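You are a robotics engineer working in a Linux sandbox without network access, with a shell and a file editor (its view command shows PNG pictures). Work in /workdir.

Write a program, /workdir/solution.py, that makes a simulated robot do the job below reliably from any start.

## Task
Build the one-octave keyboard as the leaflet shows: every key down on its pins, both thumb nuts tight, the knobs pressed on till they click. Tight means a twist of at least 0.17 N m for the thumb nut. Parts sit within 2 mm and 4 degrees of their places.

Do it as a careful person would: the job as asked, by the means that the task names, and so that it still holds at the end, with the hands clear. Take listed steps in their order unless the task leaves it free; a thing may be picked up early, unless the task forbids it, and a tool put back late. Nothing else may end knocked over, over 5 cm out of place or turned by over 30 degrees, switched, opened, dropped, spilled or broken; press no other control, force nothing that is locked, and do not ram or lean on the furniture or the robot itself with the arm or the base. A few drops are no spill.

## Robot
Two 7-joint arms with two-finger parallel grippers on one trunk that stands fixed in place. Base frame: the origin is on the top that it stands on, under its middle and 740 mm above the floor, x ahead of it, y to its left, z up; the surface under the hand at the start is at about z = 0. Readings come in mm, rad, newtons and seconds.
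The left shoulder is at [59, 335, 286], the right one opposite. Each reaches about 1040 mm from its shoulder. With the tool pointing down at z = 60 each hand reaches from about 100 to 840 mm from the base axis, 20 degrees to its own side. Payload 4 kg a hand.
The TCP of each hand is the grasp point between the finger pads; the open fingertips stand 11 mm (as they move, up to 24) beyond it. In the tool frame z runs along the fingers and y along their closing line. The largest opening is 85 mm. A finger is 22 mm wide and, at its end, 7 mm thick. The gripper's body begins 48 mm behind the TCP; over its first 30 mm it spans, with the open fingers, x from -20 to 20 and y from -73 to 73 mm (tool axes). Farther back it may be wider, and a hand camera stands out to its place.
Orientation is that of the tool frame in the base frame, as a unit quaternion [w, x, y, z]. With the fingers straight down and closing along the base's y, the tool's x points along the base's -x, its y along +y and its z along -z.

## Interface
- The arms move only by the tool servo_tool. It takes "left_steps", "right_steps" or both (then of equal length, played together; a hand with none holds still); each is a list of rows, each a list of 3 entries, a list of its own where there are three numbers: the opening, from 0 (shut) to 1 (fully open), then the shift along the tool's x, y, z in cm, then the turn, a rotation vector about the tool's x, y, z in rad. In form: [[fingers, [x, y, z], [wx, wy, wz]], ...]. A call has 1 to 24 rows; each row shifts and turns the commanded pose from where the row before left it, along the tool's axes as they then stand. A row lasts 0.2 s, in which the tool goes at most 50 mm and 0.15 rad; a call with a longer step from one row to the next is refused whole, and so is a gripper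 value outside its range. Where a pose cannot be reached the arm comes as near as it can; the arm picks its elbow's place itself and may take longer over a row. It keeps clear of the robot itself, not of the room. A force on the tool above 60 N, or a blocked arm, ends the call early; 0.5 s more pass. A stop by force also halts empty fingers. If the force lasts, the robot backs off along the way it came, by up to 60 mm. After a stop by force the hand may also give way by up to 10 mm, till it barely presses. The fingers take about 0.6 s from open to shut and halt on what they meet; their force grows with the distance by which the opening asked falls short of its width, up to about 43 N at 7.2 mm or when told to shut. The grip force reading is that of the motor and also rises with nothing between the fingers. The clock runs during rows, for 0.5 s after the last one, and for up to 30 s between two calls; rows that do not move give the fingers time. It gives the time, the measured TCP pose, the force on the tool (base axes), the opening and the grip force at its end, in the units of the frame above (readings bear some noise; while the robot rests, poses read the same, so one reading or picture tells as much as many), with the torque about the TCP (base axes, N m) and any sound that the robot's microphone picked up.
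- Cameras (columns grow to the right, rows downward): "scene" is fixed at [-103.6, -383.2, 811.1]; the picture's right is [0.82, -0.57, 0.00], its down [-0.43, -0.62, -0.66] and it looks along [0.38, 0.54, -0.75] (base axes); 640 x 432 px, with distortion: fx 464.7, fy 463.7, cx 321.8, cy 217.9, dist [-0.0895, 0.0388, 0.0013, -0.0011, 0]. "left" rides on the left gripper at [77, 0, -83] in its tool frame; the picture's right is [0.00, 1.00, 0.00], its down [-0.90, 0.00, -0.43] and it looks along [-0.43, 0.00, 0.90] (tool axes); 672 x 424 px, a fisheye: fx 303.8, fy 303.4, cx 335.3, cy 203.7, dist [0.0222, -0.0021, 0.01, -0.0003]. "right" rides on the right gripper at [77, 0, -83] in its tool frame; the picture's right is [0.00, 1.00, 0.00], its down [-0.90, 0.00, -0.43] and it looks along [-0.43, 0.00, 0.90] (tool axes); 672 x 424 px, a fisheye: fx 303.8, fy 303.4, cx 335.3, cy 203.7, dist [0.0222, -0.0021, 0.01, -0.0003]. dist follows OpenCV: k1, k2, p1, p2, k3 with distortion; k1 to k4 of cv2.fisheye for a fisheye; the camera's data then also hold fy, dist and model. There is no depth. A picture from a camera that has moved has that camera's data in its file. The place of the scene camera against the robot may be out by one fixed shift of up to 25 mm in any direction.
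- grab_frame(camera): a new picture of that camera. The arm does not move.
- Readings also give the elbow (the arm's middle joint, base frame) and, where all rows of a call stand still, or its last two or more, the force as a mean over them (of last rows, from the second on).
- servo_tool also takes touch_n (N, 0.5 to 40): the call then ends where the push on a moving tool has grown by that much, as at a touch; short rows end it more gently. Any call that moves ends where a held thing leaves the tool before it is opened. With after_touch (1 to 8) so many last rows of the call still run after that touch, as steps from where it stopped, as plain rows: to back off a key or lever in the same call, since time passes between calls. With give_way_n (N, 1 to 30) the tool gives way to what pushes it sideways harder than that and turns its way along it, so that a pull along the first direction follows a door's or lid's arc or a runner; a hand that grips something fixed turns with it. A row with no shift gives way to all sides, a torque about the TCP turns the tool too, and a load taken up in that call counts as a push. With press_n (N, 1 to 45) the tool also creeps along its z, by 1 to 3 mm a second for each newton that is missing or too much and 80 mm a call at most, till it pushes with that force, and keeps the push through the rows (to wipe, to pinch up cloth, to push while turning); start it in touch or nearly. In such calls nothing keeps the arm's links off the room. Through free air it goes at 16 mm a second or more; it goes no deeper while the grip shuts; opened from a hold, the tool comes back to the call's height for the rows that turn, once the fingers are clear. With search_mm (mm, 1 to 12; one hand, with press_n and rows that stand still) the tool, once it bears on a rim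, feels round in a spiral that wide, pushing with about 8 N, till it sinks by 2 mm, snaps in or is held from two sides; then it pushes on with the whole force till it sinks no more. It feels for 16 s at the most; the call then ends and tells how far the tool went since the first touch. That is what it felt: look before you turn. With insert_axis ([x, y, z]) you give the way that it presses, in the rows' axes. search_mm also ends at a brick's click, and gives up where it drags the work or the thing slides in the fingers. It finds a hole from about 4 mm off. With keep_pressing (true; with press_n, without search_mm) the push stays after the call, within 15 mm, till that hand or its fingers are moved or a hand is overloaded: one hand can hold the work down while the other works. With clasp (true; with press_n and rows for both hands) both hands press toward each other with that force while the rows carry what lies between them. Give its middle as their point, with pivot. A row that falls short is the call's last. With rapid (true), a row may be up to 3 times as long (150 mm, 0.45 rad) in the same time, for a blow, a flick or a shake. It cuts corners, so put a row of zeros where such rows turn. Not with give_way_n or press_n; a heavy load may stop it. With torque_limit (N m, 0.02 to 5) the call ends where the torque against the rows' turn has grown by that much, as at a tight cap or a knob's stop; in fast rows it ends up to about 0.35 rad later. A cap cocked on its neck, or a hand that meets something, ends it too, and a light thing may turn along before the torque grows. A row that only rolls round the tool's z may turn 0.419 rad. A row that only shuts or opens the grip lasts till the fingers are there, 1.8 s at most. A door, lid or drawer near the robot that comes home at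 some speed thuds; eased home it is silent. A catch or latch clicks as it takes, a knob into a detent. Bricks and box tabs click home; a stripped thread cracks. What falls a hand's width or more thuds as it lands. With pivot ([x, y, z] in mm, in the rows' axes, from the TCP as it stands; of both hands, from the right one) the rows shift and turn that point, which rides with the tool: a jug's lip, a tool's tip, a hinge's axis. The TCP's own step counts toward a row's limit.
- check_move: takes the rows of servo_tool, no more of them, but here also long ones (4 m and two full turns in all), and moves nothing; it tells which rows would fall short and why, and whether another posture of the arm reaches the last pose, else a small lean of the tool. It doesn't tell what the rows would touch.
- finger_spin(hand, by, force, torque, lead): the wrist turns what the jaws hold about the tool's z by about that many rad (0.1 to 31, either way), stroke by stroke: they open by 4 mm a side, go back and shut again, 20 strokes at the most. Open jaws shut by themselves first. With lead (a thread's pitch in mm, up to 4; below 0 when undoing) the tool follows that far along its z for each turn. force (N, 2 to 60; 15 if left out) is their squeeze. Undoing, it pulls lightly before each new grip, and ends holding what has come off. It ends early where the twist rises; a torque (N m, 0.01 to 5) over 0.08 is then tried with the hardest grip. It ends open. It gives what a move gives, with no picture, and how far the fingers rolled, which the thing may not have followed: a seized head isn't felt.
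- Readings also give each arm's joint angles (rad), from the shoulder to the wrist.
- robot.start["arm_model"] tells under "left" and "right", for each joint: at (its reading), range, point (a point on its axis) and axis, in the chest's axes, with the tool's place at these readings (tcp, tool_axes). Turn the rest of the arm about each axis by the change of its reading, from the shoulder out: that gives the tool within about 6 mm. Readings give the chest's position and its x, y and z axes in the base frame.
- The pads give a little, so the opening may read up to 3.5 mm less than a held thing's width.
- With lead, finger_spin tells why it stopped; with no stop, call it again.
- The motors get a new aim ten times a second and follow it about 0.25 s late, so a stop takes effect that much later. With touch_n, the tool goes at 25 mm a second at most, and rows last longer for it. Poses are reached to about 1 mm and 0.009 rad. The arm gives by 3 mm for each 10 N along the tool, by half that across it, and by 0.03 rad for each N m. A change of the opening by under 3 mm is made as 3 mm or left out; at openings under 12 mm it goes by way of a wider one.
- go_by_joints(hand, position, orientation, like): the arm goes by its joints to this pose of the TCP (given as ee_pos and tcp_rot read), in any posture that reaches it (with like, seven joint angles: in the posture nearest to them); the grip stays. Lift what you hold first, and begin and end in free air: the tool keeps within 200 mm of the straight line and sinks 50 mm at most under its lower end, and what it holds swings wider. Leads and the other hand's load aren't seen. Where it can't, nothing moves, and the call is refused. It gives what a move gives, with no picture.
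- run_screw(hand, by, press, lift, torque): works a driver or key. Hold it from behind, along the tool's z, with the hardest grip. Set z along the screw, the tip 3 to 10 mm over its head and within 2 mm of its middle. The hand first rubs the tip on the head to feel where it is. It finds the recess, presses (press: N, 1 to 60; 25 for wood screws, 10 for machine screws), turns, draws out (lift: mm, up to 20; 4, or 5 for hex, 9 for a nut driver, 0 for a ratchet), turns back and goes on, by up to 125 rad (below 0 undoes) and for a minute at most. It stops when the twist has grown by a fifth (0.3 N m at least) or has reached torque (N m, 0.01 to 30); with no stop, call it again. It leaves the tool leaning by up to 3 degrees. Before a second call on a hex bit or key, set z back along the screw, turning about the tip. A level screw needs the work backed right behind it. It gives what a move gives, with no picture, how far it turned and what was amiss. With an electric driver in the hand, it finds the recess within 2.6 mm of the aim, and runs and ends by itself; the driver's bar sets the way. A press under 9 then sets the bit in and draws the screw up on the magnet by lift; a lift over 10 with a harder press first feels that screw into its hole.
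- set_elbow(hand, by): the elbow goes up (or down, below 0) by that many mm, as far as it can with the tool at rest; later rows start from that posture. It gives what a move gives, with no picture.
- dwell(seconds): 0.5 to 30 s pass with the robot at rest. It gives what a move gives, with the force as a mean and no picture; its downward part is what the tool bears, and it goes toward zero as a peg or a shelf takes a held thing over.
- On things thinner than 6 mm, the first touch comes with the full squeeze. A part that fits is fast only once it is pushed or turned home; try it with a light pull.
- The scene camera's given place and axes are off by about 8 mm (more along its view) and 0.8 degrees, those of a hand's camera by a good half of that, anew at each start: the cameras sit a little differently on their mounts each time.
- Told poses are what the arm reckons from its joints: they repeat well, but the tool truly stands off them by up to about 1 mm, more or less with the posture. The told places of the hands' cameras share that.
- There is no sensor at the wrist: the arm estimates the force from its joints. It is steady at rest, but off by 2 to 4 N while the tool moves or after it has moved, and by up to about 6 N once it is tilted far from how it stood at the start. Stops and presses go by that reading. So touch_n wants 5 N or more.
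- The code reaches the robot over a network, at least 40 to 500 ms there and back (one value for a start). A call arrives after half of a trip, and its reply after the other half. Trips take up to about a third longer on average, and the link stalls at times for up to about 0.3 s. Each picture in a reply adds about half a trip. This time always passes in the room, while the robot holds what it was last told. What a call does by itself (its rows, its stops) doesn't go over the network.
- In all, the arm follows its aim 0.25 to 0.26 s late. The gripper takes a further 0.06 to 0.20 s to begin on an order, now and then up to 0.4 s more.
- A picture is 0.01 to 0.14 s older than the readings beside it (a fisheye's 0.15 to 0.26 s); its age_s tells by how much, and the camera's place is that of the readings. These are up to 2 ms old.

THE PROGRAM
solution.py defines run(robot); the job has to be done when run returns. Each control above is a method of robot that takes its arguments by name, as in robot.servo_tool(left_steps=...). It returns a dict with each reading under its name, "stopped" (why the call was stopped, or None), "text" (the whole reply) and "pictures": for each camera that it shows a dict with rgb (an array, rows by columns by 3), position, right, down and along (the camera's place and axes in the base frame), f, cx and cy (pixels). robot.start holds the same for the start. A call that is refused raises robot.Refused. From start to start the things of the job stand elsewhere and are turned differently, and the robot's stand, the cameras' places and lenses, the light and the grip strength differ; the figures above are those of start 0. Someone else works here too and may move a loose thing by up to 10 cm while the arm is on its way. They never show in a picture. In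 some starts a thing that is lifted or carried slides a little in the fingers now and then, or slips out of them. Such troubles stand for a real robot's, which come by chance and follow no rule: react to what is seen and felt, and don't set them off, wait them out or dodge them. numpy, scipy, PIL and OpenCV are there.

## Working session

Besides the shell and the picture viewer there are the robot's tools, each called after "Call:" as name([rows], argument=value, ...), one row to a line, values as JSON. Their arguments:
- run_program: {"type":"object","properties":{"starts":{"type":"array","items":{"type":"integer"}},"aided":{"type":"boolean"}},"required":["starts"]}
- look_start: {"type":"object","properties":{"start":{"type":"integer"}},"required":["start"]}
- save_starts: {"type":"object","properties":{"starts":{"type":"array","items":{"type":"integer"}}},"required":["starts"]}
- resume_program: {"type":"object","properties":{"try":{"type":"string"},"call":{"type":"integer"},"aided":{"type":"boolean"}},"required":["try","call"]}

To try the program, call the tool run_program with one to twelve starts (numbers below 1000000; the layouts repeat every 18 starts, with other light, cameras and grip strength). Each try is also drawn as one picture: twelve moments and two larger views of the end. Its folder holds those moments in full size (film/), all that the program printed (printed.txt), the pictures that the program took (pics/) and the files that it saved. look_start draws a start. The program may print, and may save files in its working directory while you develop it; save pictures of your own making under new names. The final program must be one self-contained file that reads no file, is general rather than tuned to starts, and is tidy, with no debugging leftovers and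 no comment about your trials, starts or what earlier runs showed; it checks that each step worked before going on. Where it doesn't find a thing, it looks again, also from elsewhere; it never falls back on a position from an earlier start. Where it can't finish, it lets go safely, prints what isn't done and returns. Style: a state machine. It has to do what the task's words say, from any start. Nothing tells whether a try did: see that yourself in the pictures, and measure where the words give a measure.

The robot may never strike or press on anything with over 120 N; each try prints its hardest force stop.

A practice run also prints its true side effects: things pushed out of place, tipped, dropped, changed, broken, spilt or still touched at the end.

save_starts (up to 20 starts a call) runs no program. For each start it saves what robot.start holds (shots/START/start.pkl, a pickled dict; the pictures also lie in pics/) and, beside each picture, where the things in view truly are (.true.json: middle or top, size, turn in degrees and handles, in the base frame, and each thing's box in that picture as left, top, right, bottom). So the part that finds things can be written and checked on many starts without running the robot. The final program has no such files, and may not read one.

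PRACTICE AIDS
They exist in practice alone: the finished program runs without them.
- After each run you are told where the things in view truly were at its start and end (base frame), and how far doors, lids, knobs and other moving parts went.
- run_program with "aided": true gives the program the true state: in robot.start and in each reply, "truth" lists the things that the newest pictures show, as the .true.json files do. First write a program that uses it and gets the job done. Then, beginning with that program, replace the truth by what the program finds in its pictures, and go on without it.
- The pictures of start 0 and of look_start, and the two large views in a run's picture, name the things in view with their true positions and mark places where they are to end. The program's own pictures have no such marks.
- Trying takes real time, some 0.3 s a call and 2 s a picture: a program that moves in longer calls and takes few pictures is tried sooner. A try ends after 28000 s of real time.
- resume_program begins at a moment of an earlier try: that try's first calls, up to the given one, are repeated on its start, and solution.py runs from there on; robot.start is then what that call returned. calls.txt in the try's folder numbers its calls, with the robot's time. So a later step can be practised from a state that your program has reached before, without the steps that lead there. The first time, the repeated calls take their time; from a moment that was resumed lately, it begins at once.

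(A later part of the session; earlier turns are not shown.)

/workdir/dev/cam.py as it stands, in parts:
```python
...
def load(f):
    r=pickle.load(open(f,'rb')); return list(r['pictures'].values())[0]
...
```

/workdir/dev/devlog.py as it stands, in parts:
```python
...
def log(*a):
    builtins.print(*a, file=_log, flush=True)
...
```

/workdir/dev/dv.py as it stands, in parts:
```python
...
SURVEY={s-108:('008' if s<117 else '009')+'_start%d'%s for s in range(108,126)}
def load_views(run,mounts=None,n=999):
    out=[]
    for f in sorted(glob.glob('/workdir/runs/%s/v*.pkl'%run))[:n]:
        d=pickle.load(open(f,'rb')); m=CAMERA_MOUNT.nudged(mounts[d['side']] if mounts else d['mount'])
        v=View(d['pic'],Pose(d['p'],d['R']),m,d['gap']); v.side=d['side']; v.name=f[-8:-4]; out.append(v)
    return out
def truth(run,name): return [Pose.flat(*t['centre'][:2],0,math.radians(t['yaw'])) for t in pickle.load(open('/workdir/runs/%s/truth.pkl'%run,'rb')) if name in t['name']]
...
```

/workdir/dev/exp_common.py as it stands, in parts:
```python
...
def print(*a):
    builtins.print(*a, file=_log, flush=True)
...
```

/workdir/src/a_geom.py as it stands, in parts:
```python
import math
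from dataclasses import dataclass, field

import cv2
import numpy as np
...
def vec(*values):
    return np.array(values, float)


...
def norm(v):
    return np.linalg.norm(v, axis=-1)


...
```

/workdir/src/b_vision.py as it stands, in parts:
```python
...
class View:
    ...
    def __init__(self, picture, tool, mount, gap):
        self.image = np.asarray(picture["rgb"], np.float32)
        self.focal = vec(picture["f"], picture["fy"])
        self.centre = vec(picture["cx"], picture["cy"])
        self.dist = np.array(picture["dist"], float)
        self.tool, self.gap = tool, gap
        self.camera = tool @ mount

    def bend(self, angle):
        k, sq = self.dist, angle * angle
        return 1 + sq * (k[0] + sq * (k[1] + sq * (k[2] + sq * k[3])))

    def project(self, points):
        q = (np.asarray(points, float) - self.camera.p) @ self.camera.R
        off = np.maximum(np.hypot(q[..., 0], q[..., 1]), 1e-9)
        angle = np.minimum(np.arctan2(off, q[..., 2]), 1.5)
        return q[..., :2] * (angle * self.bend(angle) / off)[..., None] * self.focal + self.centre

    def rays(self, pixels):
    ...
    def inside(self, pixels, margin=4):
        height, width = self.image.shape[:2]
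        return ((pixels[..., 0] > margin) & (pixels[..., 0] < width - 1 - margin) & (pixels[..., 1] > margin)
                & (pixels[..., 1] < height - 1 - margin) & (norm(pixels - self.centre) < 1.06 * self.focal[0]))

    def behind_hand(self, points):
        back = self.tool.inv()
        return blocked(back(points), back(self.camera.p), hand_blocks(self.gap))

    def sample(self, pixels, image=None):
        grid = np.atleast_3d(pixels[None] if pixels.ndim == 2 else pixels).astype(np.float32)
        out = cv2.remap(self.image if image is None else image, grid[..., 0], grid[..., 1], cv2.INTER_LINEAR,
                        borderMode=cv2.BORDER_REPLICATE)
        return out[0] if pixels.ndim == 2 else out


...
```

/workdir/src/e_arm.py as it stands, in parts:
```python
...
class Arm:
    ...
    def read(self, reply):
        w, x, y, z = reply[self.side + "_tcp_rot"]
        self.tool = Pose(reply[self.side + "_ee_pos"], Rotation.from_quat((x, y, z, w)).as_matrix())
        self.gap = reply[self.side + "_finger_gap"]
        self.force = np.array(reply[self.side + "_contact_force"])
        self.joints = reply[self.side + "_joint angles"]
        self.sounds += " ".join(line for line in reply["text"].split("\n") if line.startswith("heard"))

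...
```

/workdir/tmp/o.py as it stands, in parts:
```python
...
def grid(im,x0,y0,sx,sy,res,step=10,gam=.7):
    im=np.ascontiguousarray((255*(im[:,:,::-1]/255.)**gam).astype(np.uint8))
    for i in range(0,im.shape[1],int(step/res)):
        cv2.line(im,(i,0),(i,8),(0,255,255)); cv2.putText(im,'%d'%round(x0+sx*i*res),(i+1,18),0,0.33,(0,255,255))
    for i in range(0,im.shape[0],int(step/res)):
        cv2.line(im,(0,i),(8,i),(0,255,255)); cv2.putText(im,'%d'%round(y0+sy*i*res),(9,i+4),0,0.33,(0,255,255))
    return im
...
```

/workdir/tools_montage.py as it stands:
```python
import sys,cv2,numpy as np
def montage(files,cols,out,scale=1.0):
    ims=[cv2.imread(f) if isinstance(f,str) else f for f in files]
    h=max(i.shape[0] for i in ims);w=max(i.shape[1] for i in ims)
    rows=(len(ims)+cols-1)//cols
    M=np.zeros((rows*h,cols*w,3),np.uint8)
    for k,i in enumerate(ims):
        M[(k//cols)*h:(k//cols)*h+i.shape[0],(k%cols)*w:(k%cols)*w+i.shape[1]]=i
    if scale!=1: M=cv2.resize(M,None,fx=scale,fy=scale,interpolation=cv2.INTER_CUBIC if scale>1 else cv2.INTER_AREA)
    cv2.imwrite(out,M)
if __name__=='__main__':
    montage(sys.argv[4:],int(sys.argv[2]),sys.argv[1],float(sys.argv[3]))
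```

View /workdir/tmp/a.png

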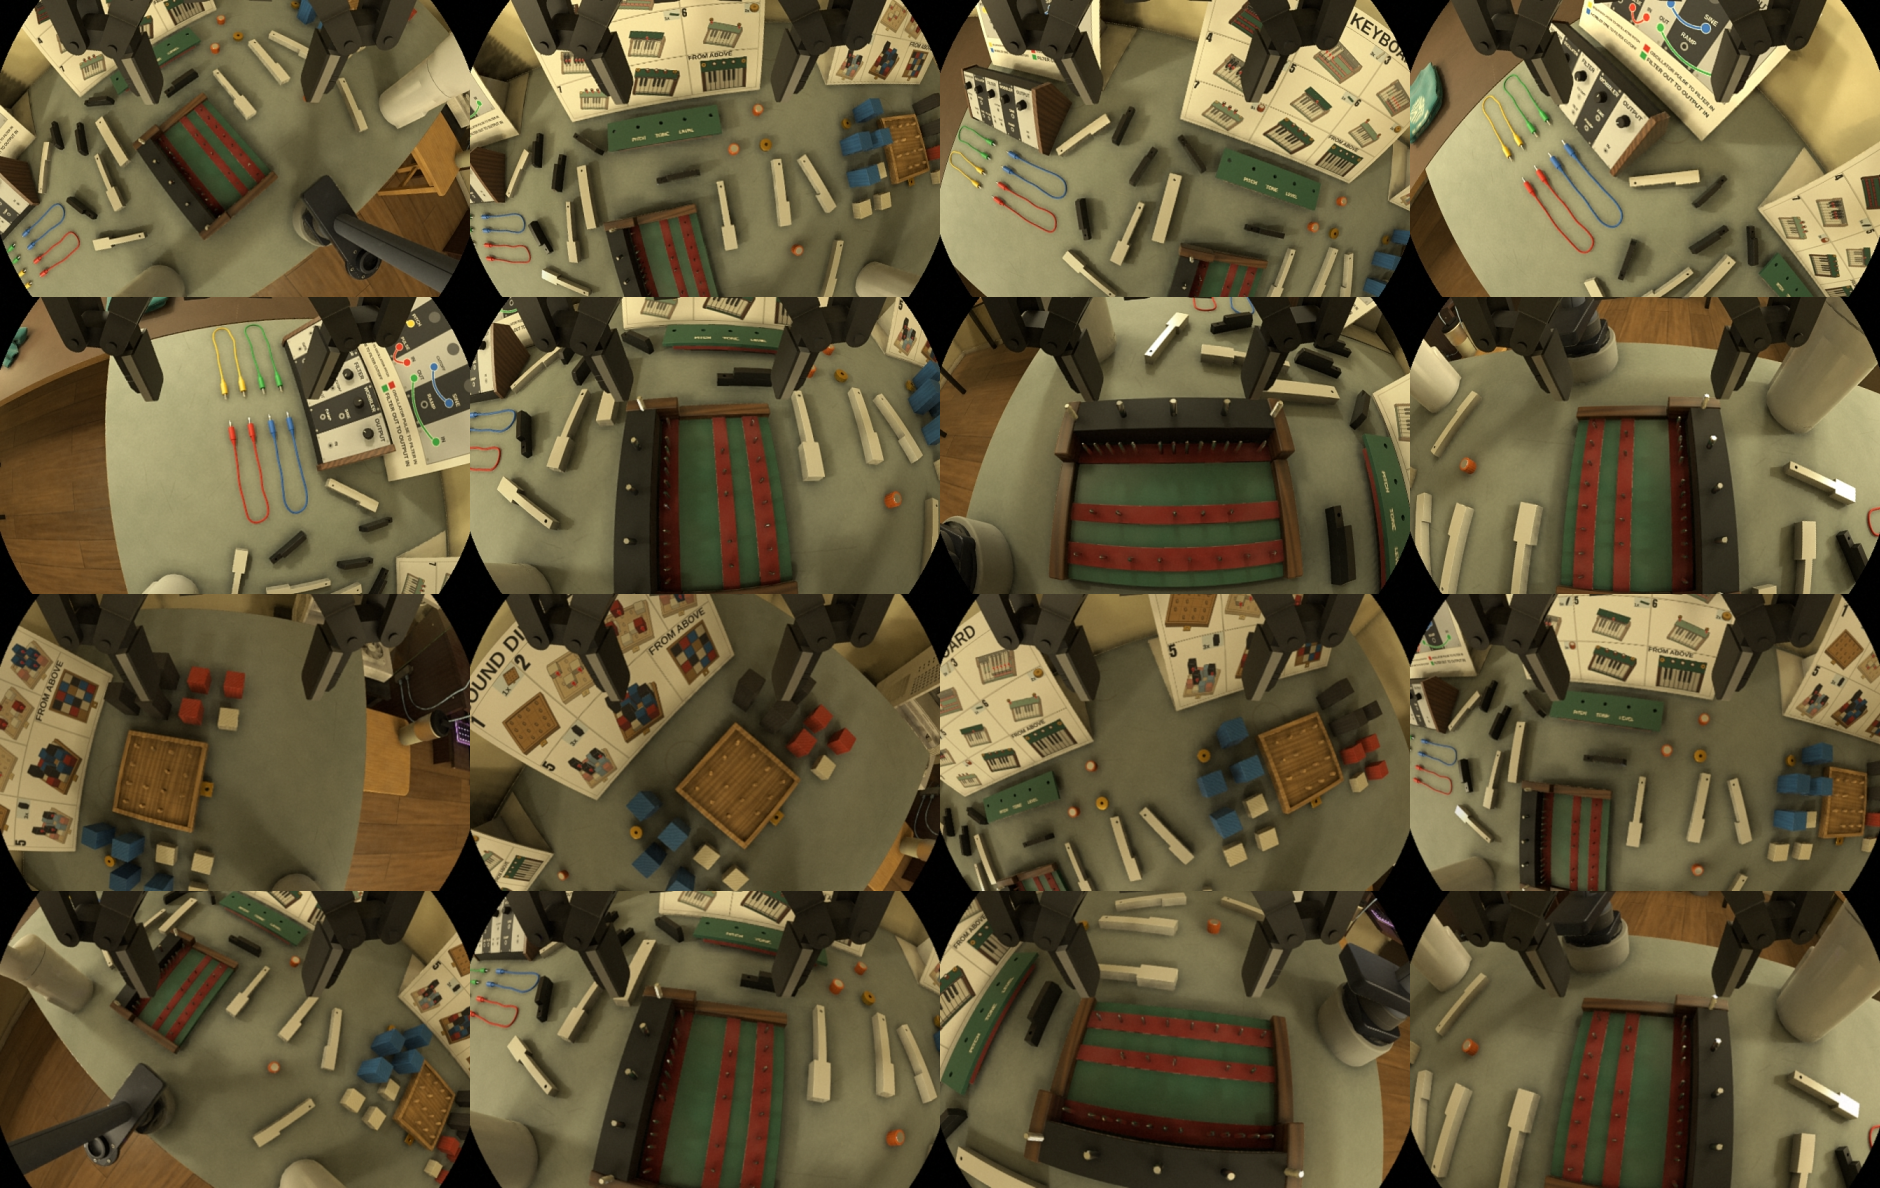

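```bash
cd /workdir; cat > tmp/col.py <<'E'
exec(open('dev/dv.py').read())
M=pickle.load(open('tmp/mounts18.pkl','rb'))
def feat(c):
    l=np.log(c+6); return np.stack([l[...,0]-l[...,1],l[...,2]-l[...,1],l.mean(-1)],-1)
for L in range(18):
    run=SURVEY[L]; vs=load_views(run,M[L])
    case=truth(run,'case')[0]
    for side in ('left','right'):
        V=[v for v in vs if v.side==side]
        def samp(pts):
            out=[]
            for v in V:
                px=v.project(pts); ok=v.inside(px)&~v.behind_hand(pts)&(norm(pts-v.camera.p)<480)
                s=v.sample(px); s[~ok]=np.nan; out.append(s)
            return np.concatenate(out)
        W=truth(run,'white');B=truth(run,'black')
        pts=dict(tab=np.concatenate([p([(25,-30,0),(-25,-30,0),(22,30,0),(-22,30,0)]) for p in W]),
          wh=np.concatenate([p([(0,-40,16),(0,-40,16),(0,20,16),(0,20,16)]) for p in W]),
          bl=np.concatenate([p([(0,-10,27)]) for p in B]),
          red=case([(x,y,17) for x in(-60,-12,35) for y in (-54,-66)]),grn=case([(x,y,16) for x in (-60,0,60) for y in(-40,0)]),
          pan=truth(run,'panel')[0]([(x,-18,23) for x in(-80,80)]))
        if truth(run,'nut'): pts['nut']=truth(run,'nut')[0]([(7,0,14),(-7,0,14),(0,7,14),(0,-7,14)])
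        F={k:feat(samp(p)) for k,p in pts.items()}
        t=np.nanmedian(F['tab'],0)
        d=F['wh']-F['tab']
        print(L,side[0],'tab %5.2f %5.2f %4.2f'%tuple(t),'sd %.2f %.2f %.2f'%tuple((np.nanpercentile(F['tab'],84,0)-np.nanpercentile(F['tab'],16,0))/2),'|w',' '.join('%5.2f'%x for x in np.nanmedian(d,0)),'p15 %.2f'%np.nanpercentile(d[:,2],15),*['|'+k+' '+' '.join('%5.2f'%x for x in np.nanmedian(F[k],0)-t) for k in F if k not in('tab','wh')])
E
python -W ignore tmp/col.py
```

```text
0 l tab  0.03 -0.32 4.52 sd 0.02 0.03 0.29 |w  0.03  0.02  0.58 p15 0.05 |bl  0.06 -0.03 -0.76 |red  0.82 -0.03 -0.45 |grn -0.32 -0.10 -0.30 |pan -0.34 -0.13 -0.28 |nut  0.30 -0.91 -0.28
0 r tab  0.06 -0.37 4.54 sd 0.02 0.03 0.41 |w  0.02  0.01  0.52 p15 -0.01 |bl -0.01  0.04  0.26 |red  0.81 -0.05 -0.45 |grn -0.27 -0.09 -0.32 |pan -0.30 -0.11 -0.25 |nut  0.27 -0.83 -0.27
1 l tab  0.09 -0.36 4.72 sd 0.02 0.04 0.39 |w  0.00  0.03  0.56 p15 0.01 |bl  0.07 -0.06 -0.76 |red  0.81 -0.01 -0.42 |grn -0.30 -0.09 -0.25 |pan -0.31 -0.12 -0.21 |nut  0.28 -0.81 -0.28
1 r tab  0.04 -0.32 4.68 sd 0.02 0.03 0.36 |w  0.04  0.00  0.55 p15 -0.01 |bl  0.07 -0.01 -0.71 |red  0.81 -0.01 -0.52 |grn -0.26 -0.09 -0.34 |pan -0.30 -0.12 -0.35 |nut  0.30 -1.03 -0.21
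2 l tab  0.09 -0.40 4.65 sd 0.02 0.02 0.24 |w  0.03  0.02  0.53 p15 0.43 |bl  0.05 -0.04 -0.88 |red  0.84 -0.14 -1.02 |grn -0.27 -0.15 -0.62 |pan -0.30 -0.10 -0.41 |nut   nan   nan   nan
2 r tab  0.10 -0.41 4.48 sd 0.01 0.03 0.26 |w  0.04  0.01  0.57 p15 0.41 |bl  0.07 -0.07 -0.76 |red  0.88 -0.14 -0.80 |grn -0.26 -0.14 -0.52 |pan -0.31 -0.10 -0.24 |nut   nan   nan   nan
3 l tab  0.06 -0.36 4.61 sd 0.02 0.04 0.31 |w  0.03  0.02  0.64 p15 0.40 |bl  0.07 -0.09 -0.94 |red  0.86 -0.04 -0.63 |grn -0.28 -0.10 -0.43 |pan -0.31 -0.12 -0.39 |nut   nan   nan   nan
3 r tab  0.08 -0.38 4.40 sd 0.02 0.03 0.26 |w  0.04  0.01  0.60 p15 0.30 |bl  0.06 -0.10 -0.80 |red  0.83 -0.02 -0.46 |grn -0.27 -0.08 -0.26 |pan -0.30 -0.11 -0.20 |nut  0.30 -1.02 -0.20
4 l tab  0.08 -0.37 4.48 sd 0.02 0.06 0.50 |w  0.02  0.03  0.69 p15 0.02 |bl  0.07 -0.09 -0.88 |red  0.84 -0.02 -0.46 |grn -0.32 -0.10 -0.29 |pan -0.33 -0.12 -0.33 |nut  0.29 -0.79 -0.33
4 r tab  0.11 -0.35 4.54 sd 0.02 0.04 0.44 |w  0.03  0.02  0.63 p15 0.01 |bl  0.06 -0.08 -0.72 |red  0.82 -0.01 -0.49 |grn -0.30 -0.11 -0.36 |pan -0.28 -0.17 -0.50 |nut  0.31 -1.05 -0.25
5 l tab  0.10 -0.34 4.54 sd 0.02 0.03 0.39 |w  0.03  0.02  0.70 p15 0.03 |bl  0.07 -0.06 -0.84 |red  0.83 -0.02 -0.46 |grn -0.31 -0.10 -0.30 |pan -0.32 -0.12 -0.29 |nut  0.33 -1.19 -0.36
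5 r tab  0.12 -0.36 4.55 sd 0.03 0.03 0.37 |w  0.03  0.00  0.66 p15 0.01 |bl  0.06 -0.07 -0.74 |red  0.82 -0.04 -0.49 |grn -0.28 -0.10 -0.28 |pan -0.30 -0.17 -0.46 |nut  0.30 -1.06 -0.19
6 l tab  0.08 -0.37 4.49 sd 0.03 0.06 0.52 |w -0.00  0.05  0.88 p15 0.01 |bl  0.08 -0.04 -0.73 |red  0.83  0.00 -0.30 |grn -0.32 -0.10 -0.14 |pan -0.33 -0.11 -0.21 |nut  0.30 -0.94 -0.28
6 r tab  0.10 -0.39 4.30 sd 0.02 0.05 0.57 |w  0.02  0.02  0.76 p15 0.01 |bl  0.05 -0.09 -0.57 |red  0.82 -0.03 -0.31 |grn -0.31 -0.11 -0.14 |pan -0.27 -0.15 -0.25 |nut  0.27 -1.01 -0.04
7 l tab  0.10 -0.35 4.75 sd 0.02 0.04 0.34 |w -0.01  0.03  0.58 p15 0.02 |bl  0.08 -0.06 -0.87 |red  0.82 -0.01 -0.47 |grn -0.30 -0.10 -0.31 |pan -0.31 -0.12 -0.29 |nut  0.31 -1.04 -0.38
7 r tab  0.10 -0.34 4.67 sd 0.02 0.03 0.38 |w  0.03  0.01  0.57 p15 0.02 |bl  0.05 -0.07 -0.71 |red  0.81 -0.03 -0.52 |grn -0.27 -0.11 -0.36 |pan -0.28 -0.14 -0.44 |nut  0.30 -1.01 -0.29
8 l tab  0.04 -0.36 4.52 sd 0.02 0.04 0.35 |w  0.02  0.03  0.64 p15 0.01 |bl  0.05 -0.03 -0.72 |red  0.83  0.00 -0.38 |grn -0.31 -0.08 -0.20 |pan -0.33 -0.10 -0.23 |nut  0.31 -1.05 -0.26
8 r tab  0.08 -0.38 4.37 sd 0.02 0.04 0.36 |w  0.03  0.01  0.70 p15 0.03 |bl  0.06 -0.04 -0.66 |red  0.84  0.00 -0.37 |grn -0.31 -0.08 -0.19 |pan -0.29 -0.13 -0.34 |nut  0.31 -1.09 -0.27
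9 l tab  0.06 -0.33 4.63 sd 0.02 0.02 0.30 |w  0.02  0.03  0.58 p15 0.01 |bl  0.06 -0.03 -0.74 |red  0.84 -0.00 -0.47 |grn -0.31 -0.11 -0.29 |pan -0.33 -0.12 -0.24 |nut   nan   nan   nan
9 r tab  0.06 -0.33 4.85 sd 0.02 0.02 0.31 |w  0.01  0.02  0.53 p15 0.01 |bl  0.04  0.02 -0.56 |red  0.82 -0.01 -0.51 |grn -0.30 -0.10 -0.38 |pan -0.25 -0.14 -0.45 |nut  0.29 -1.04 -0.18
10 l tab  0.10 -0.34 4.40 sd 0.02 0.05 0.32 |w  0.03  0.01  0.62 p15 0.05 |bl  0.05 -0.07 -0.73 |red  0.81 -0.00 -0.32 |grn -0.32 -0.09 -0.17 |pan -0.32 -0.11 -0.20 |nut  0.29 -0.83 -0.11
10 r tab  0.08 -0.32 4.37 sd 0.02 0.03 0.33 |w  0.04  0.01  0.68 p15 0.23 |bl  0.05 -0.05 -0.65 |red  0.81 -0.01 -0.37 |grn -0.29 -0.09 -0.22 |pan -0.26 -0.14 -0.36 |nut  0.31 -1.01 -0.07
11 l tab  0.07 -0.38 4.33 sd 0.02 0.04 0.43 |w  0.03  0.04  0.78 p15 0.04 |bl  0.06 -0.04 -0.70 |red  0.85 -0.03 -0.50 |grn -0.31 -0.11 -0.30 |pan -0.32 -0.11 -0.24 |nut  0.27 -0.95  0.05
11 r tab  0.06 -0.38 4.36 sd 0.03 0.04 0.44 |w  0.04  0.02  0.72 p15 0.02 |bl  0.03  0.04 -0.33 |red  0.82 -0.02 -0.40 |grn -0.31 -0.10 -0.17 |pan -0.28 -0.17 -0.28 |nut  0.27 -0.99  0.17
12 l tab  0.09 -0.38 4.34 sd 0.03 0.05 0.45 |w  0.01  0.04  0.68 p15 0.02 |bl  0.05 -0.05 -0.66 |red  0.79  0.01 -0.25 |grn -0.31 -0.08 -0.11 |pan -0.34 -0.10 -0.15 |nut  0.31 -1.11 -0.26
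12 r tab -0.01 -0.30 4.37 sd 0.03 0.03 0.46 |w  0.03  0.00  0.65 p15 0.00 |bl  0.07  0.01 -0.41 |red  0.82  0.02 -0.22 |grn -0.31 -0.08 -0.05 |pan -0.29 -0.13 -0.27 |nut  0.31 -1.06 -0.16
13 l tab  0.08 -0.31 4.48 sd 0.02 0.04 0.44 |w  0.03  0.02  0.61 p15 0.02 |bl  0.05 -0.05 -0.85 |red  0.84 -0.01 -0.46 |grn -0.33 -0.10 -0.31 |pan -0.33 -0.11 -0.28 |nut  0.31 -1.05 -0.40
13 r tab  0.07 -0.36 4.41 sd 0.02 0.04 0.42 |w  0.03  0.01  0.69 p15 0.04 |bl  0.04 -0.03 -0.54 |red  0.83 -0.04 -0.47 |grn -0.28 -0.09 -0.23 |pan -0.27 -0.14 -0.25 |nut  0.30 -0.99 -0.15
14 l tab  0.08 -0.35 4.57 sd 0.03 0.05 0.43 |w  0.02  0.02  0.64 p15 0.01 |bl  0.06 -0.06 -0.80 |red  0.80 -0.01 -0.44 |grn -0.32 -0.10 -0.25 |pan -0.34 -0.12 -0.25 |nut  0.30 -0.86 -0.17
14 r tab  0.10 -0.35 4.53 sd 0.02 0.03 0.45 |w  0.02  0.02  0.75 p15 0.02 |bl  0.05 -0.02 -0.49 |red  0.82  0.01 -0.23 |grn -0.30 -0.08 -0.06 |pan -0.27 -0.11 -0.16 |nut  0.30 -0.99  0.06
15 l tab  0.11 -0.37 4.53 sd 0.02 0.03 0.51 |w  0.02  0.03  0.59 p15 0.02 |bl  0.07 -0.08 -0.83 |red  0.81 -0.01 -0.44 |grn -0.32 -0.10 -0.29 |pan -0.31 -0.11 -0.31 |nut  0.31 -1.09 -0.38
15 r tab  0.12 -0.39 4.41 sd 0.02 0.03 0.42 |w  0.03  0.00  0.59 p15 0.01 |bl  0.05 -0.11 -0.71 |red  0.82 -0.02 -0.40 |grn -0.29 -0.11 -0.24 |pan -0.26 -0.15 -0.34 |nut  0.29 -1.03 -0.10
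16 l tab  0.09 -0.37 4.43 sd 0.03 0.04 0.46 |w  0.01  0.03  0.71 p15 0.03 |bl  0.05 -0.06 -0.66 |red  0.79 -0.01 -0.25 |grn -0.33 -0.10 -0.13 |pan -0.35 -0.12 -0.16 |nut   nan   nan   nan
16 r tab  0.12 -0.43 4.27 sd 0.02 0.05 0.53 |w  0.02  0.03  0.77 p15 0.00 |bl  0.05 -0.04 -0.76 |red  0.82 -0.01 -0.26 |grn -0.31 -0.08 -0.14 |pan -0.29 -0.12 -0.33 |nut  0.29 -1.05 -0.10
17 l tab  0.07 -0.35 4.44 sd 0.02 0.03 0.37 |w  0.03  0.01  0.54 p15 0.01 |bl  0.05 -0.03 -0.73 |red  0.82  0.00 -0.42 |grn -0.32 -0.09 -0.28 |pan -0.35 -0.11 -0.22 |nut   nan   nan   nan
17 r tab  0.08 -0.34 4.43 sd 0.02 0.03 0.39 |w  0.03  0.01  0.58 p15 0.00 |bl  0.04 -0.01 -0.59 |red  0.82 -0.00 -0.38 |grn -0.31 -0.08 -0.21 |pan -0.28 -0.12 -0.31 |nut  0.30 -1.03 -0.06
```

```bash
cd /workdir; cat > tmp/orth.py <<'E'
exec(open('dev/dv.py').read())
M=pickle.load(open('tmp/mounts18.pkl','rb'))
out=[]
for L in map(int,sys.argv[1:]):
    run=SURVEY[L]; vs=load_views(run,M[L])
    xs=np.arange(720,-20,-1.5); ys=np.arange(620,-620,-1.5)-(250 if L==2 else 0)
    G=np.stack(np.broadcast_arrays(xs[:,None],ys[None],16.),-1)
    S=0;Wt=1e-9
    for v in vs:
        px=v.project(G); ok=v.inside(px)&~v.behind_hand(G.reshape(-1,3)).reshape(G.shape[:2])
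        d=G-v.camera.p; w=ok*(d[...,2]/norm(d))**6
        S=S+w[...,None]*np.log(v.sample(px)+6);Wt=Wt+w
    im=(np.exp(S/Wt[...,None])-6).clip(0,255).astype(np.uint8)[...,::-1].copy()
    for p in truth(run,'white'):
        q=p([(0,-40,16),(0,20,16),(25,-30,0),(-22,30,0)])
        for a in q: cv2.circle(im,(int((ys[0]-a[1])/1.5),int((xs[0]-a[0])/1.5)),1,(255,0,255),-1)
    out.append(im)
montage(out,2,'tmp/a.png')
E
python tmp/orth.py 1 4 6 11 12 16
```

```text
(no output)
```

View /workdir/tmp/a.png

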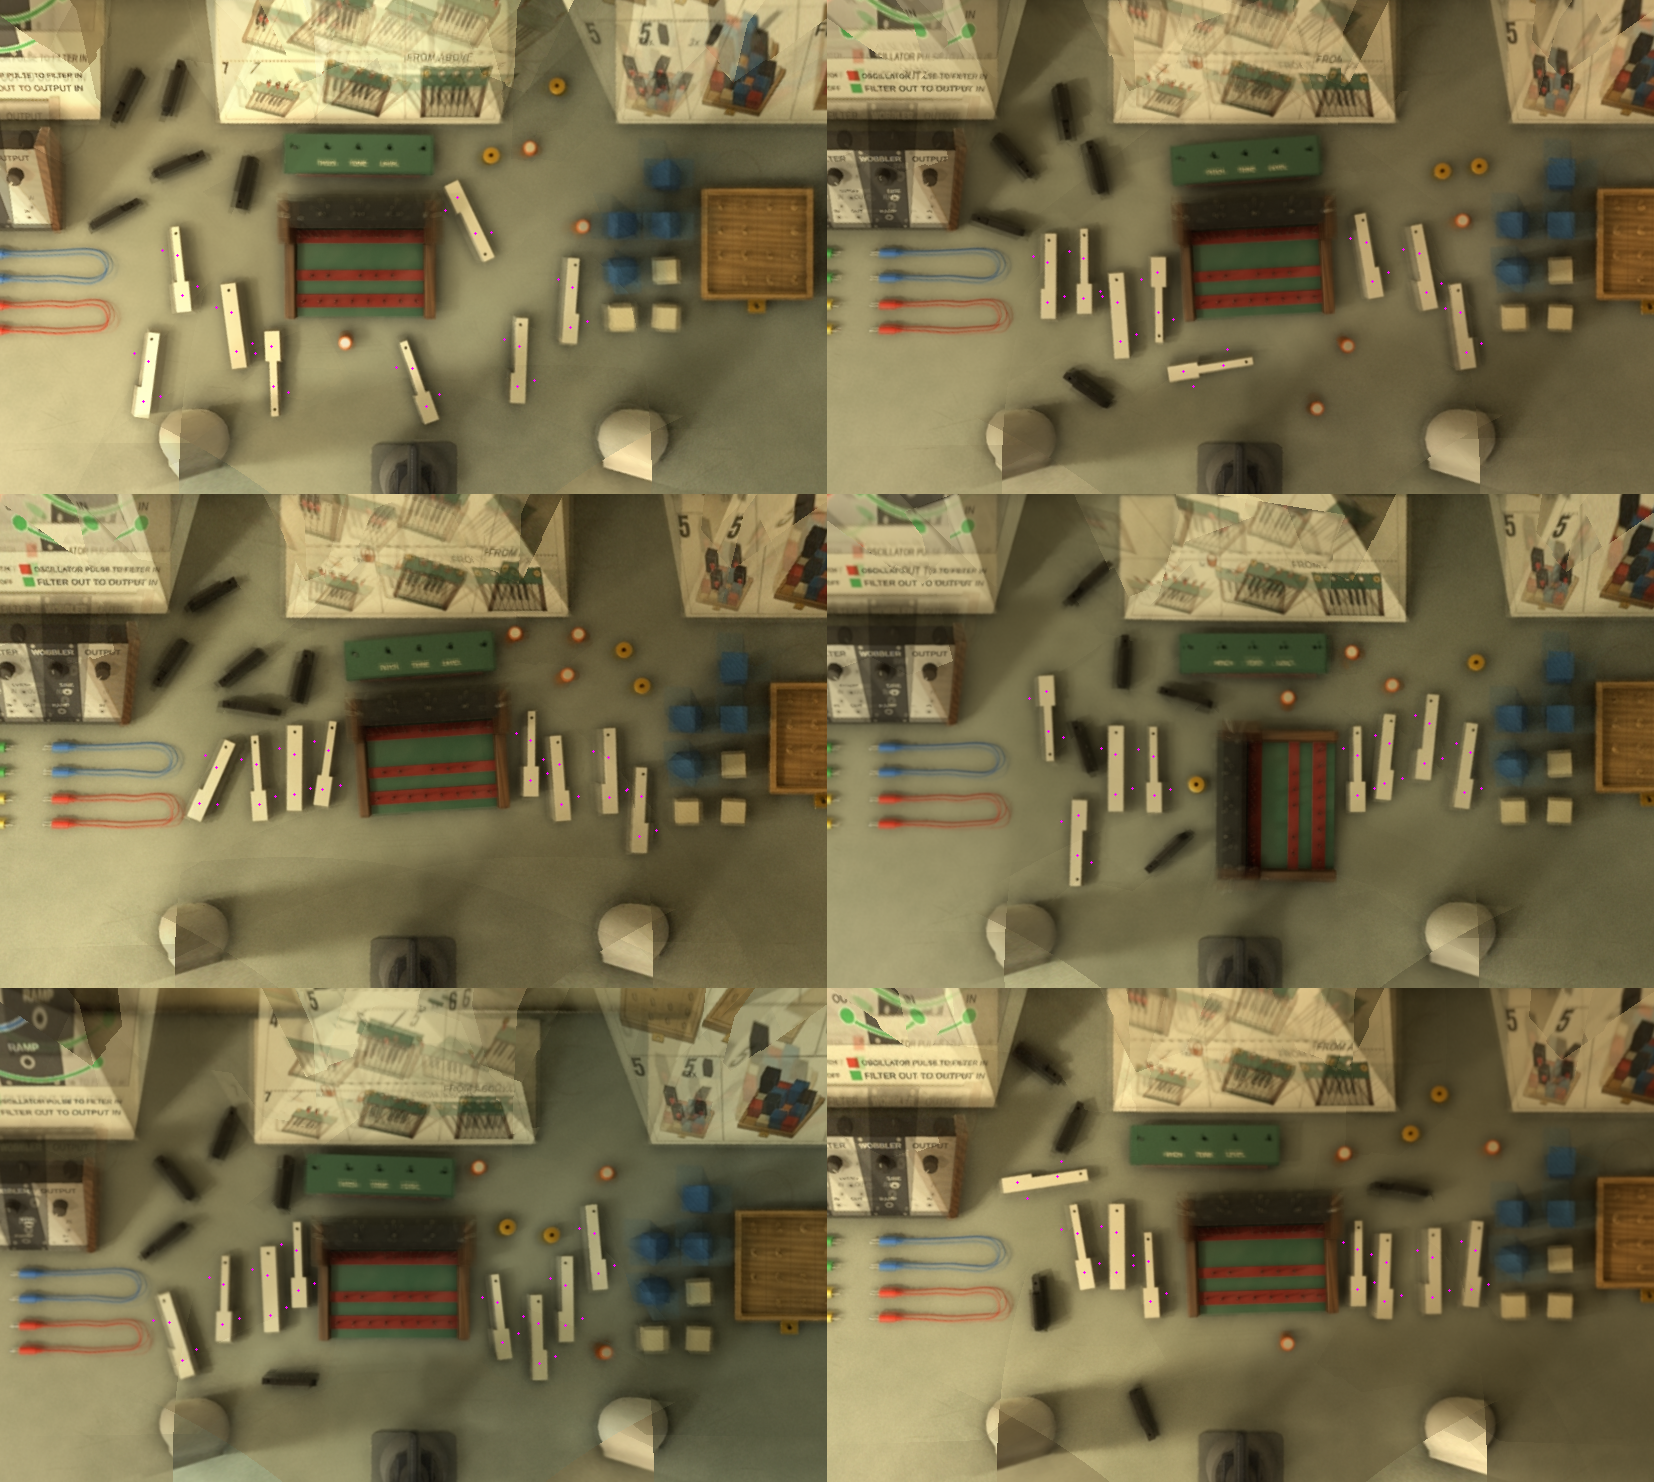

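```bash
cd /workdir; python - <<'E'
import re
s=open('src/b_vision.py').read()
s=s.replace('''        self.tool, self.gap = tool, gap
        self.camera = tool @ mount
''','''        self.tool, self.gap = tool, gap
        self.camera = tool @ mount

    @cached_property
    def tones(self):
        """For each pixel: how red, how blue and how bright it is (logarithms), and whether it shows the room."""
        height, width = self.image.shape[:2]
        pixels = np.stack(np.meshgrid(np.arange(2, width, 4), np.arange(2, height, 4)), -1).reshape(-1, 2)
        clear = self.inside(pixels) & ~self.behind_hand(self.camera.p + 400 * self.rays(pixels))
        clear = cv2.erode(clear.reshape(-1, len(range(2, width, 4))).astype(np.float32), np.ones((3, 3)))
        red, green, blue = cv2.split(np.log(self.image + 6))
        return cv2.merge([red - green, blue - green, (red + green + blue) / 3, cv2.resize(clear, (width, height))])
''')
open('src/b_vision.py','w').write(s)
s=open('src/a_geom.py').read()
s=s.replace("from dataclasses import dataclass, field\n","from dataclasses import dataclass, field\nfrom functools import cached_property\n")
open('src/a_geom.py','w').write(s)
E
cat > tmp/t1.py <<'E'
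exec(open('dev/dv.py').read())
M=pickle.load(open('tmp/mounts18.pkl','rb'))
CELL=2.0
def disc(mm): 
    n=2*round(mm/CELL/2)+1
    return cv2.getStructuringElement(cv2.MORPH_ELLIPSE,(n,n))
class TopView:
    def __init__(self, views, low=(-60,-800), high=(780,800)):
        self.views, self.low = views, vec(*low)
        self.grid = np.stack(np.meshgrid(np.arange(low[0], high[0], CELL), np.arange(low[1], high[1], CELL)), -1)
    def fused(self,z):
        points = np.dstack([self.grid, np.full(self.grid.shape[:2], z)])
        total, weights = 0, 1e-9
        for view in self.views:
            tones = view.sample(view.project(points), view.tones)
            sight = points - view.camera.p
            weight = (tones[..., 3:] * (sight[..., 2:] / norm(sight)[..., None]) ** 6).astype(np.float32)
            total, weights = total + weight * tones[..., :3], weights + weight
        return total / weights, weights[...,0] > 0.03
out=[]
for L in map(int,sys.argv[1:]):
    vs=load_views(SURVEY[L],M[L]); t0=time.time()
    T=TopView(vs); f,seen=T.fused(0); 
    b=cv2.GaussianBlur(f,(0,0),1)
    rough=cv2.morphologyEx(b,cv2.MORPH_GRADIENT,disc(6)).max(2)
    even=seen&(rough<0.12)
    even=cv2.morphologyEx(even.astype(np.uint8),cv2.MORPH_OPEN,disc(20))
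    n,lab,st,_=cv2.connectedComponentsWithStats(even)
    main=lab==1+st[1:,4].argmax()
    print(L,time.time()-t0)
    im=np.exp(f[...,2]).clip(0,255).astype(np.uint8); im=cv2.merge([im,im,im])
    im[even>0,0]=255; im[main,2]=0
    out.append(np.ascontiguousarray(im.transpose(1,0,2)[::-1,::-1]))
montage(out,2,'tmp/a.png')
E
python tmp/t1.py 1 2 3 6 11 12
```

```text
1 2.4557688236236572
2 2.1168019771575928
3 2.3040285110473633
6 2.2649221420288086
11 2.0840697288513184
12 2.2867751121520996
```

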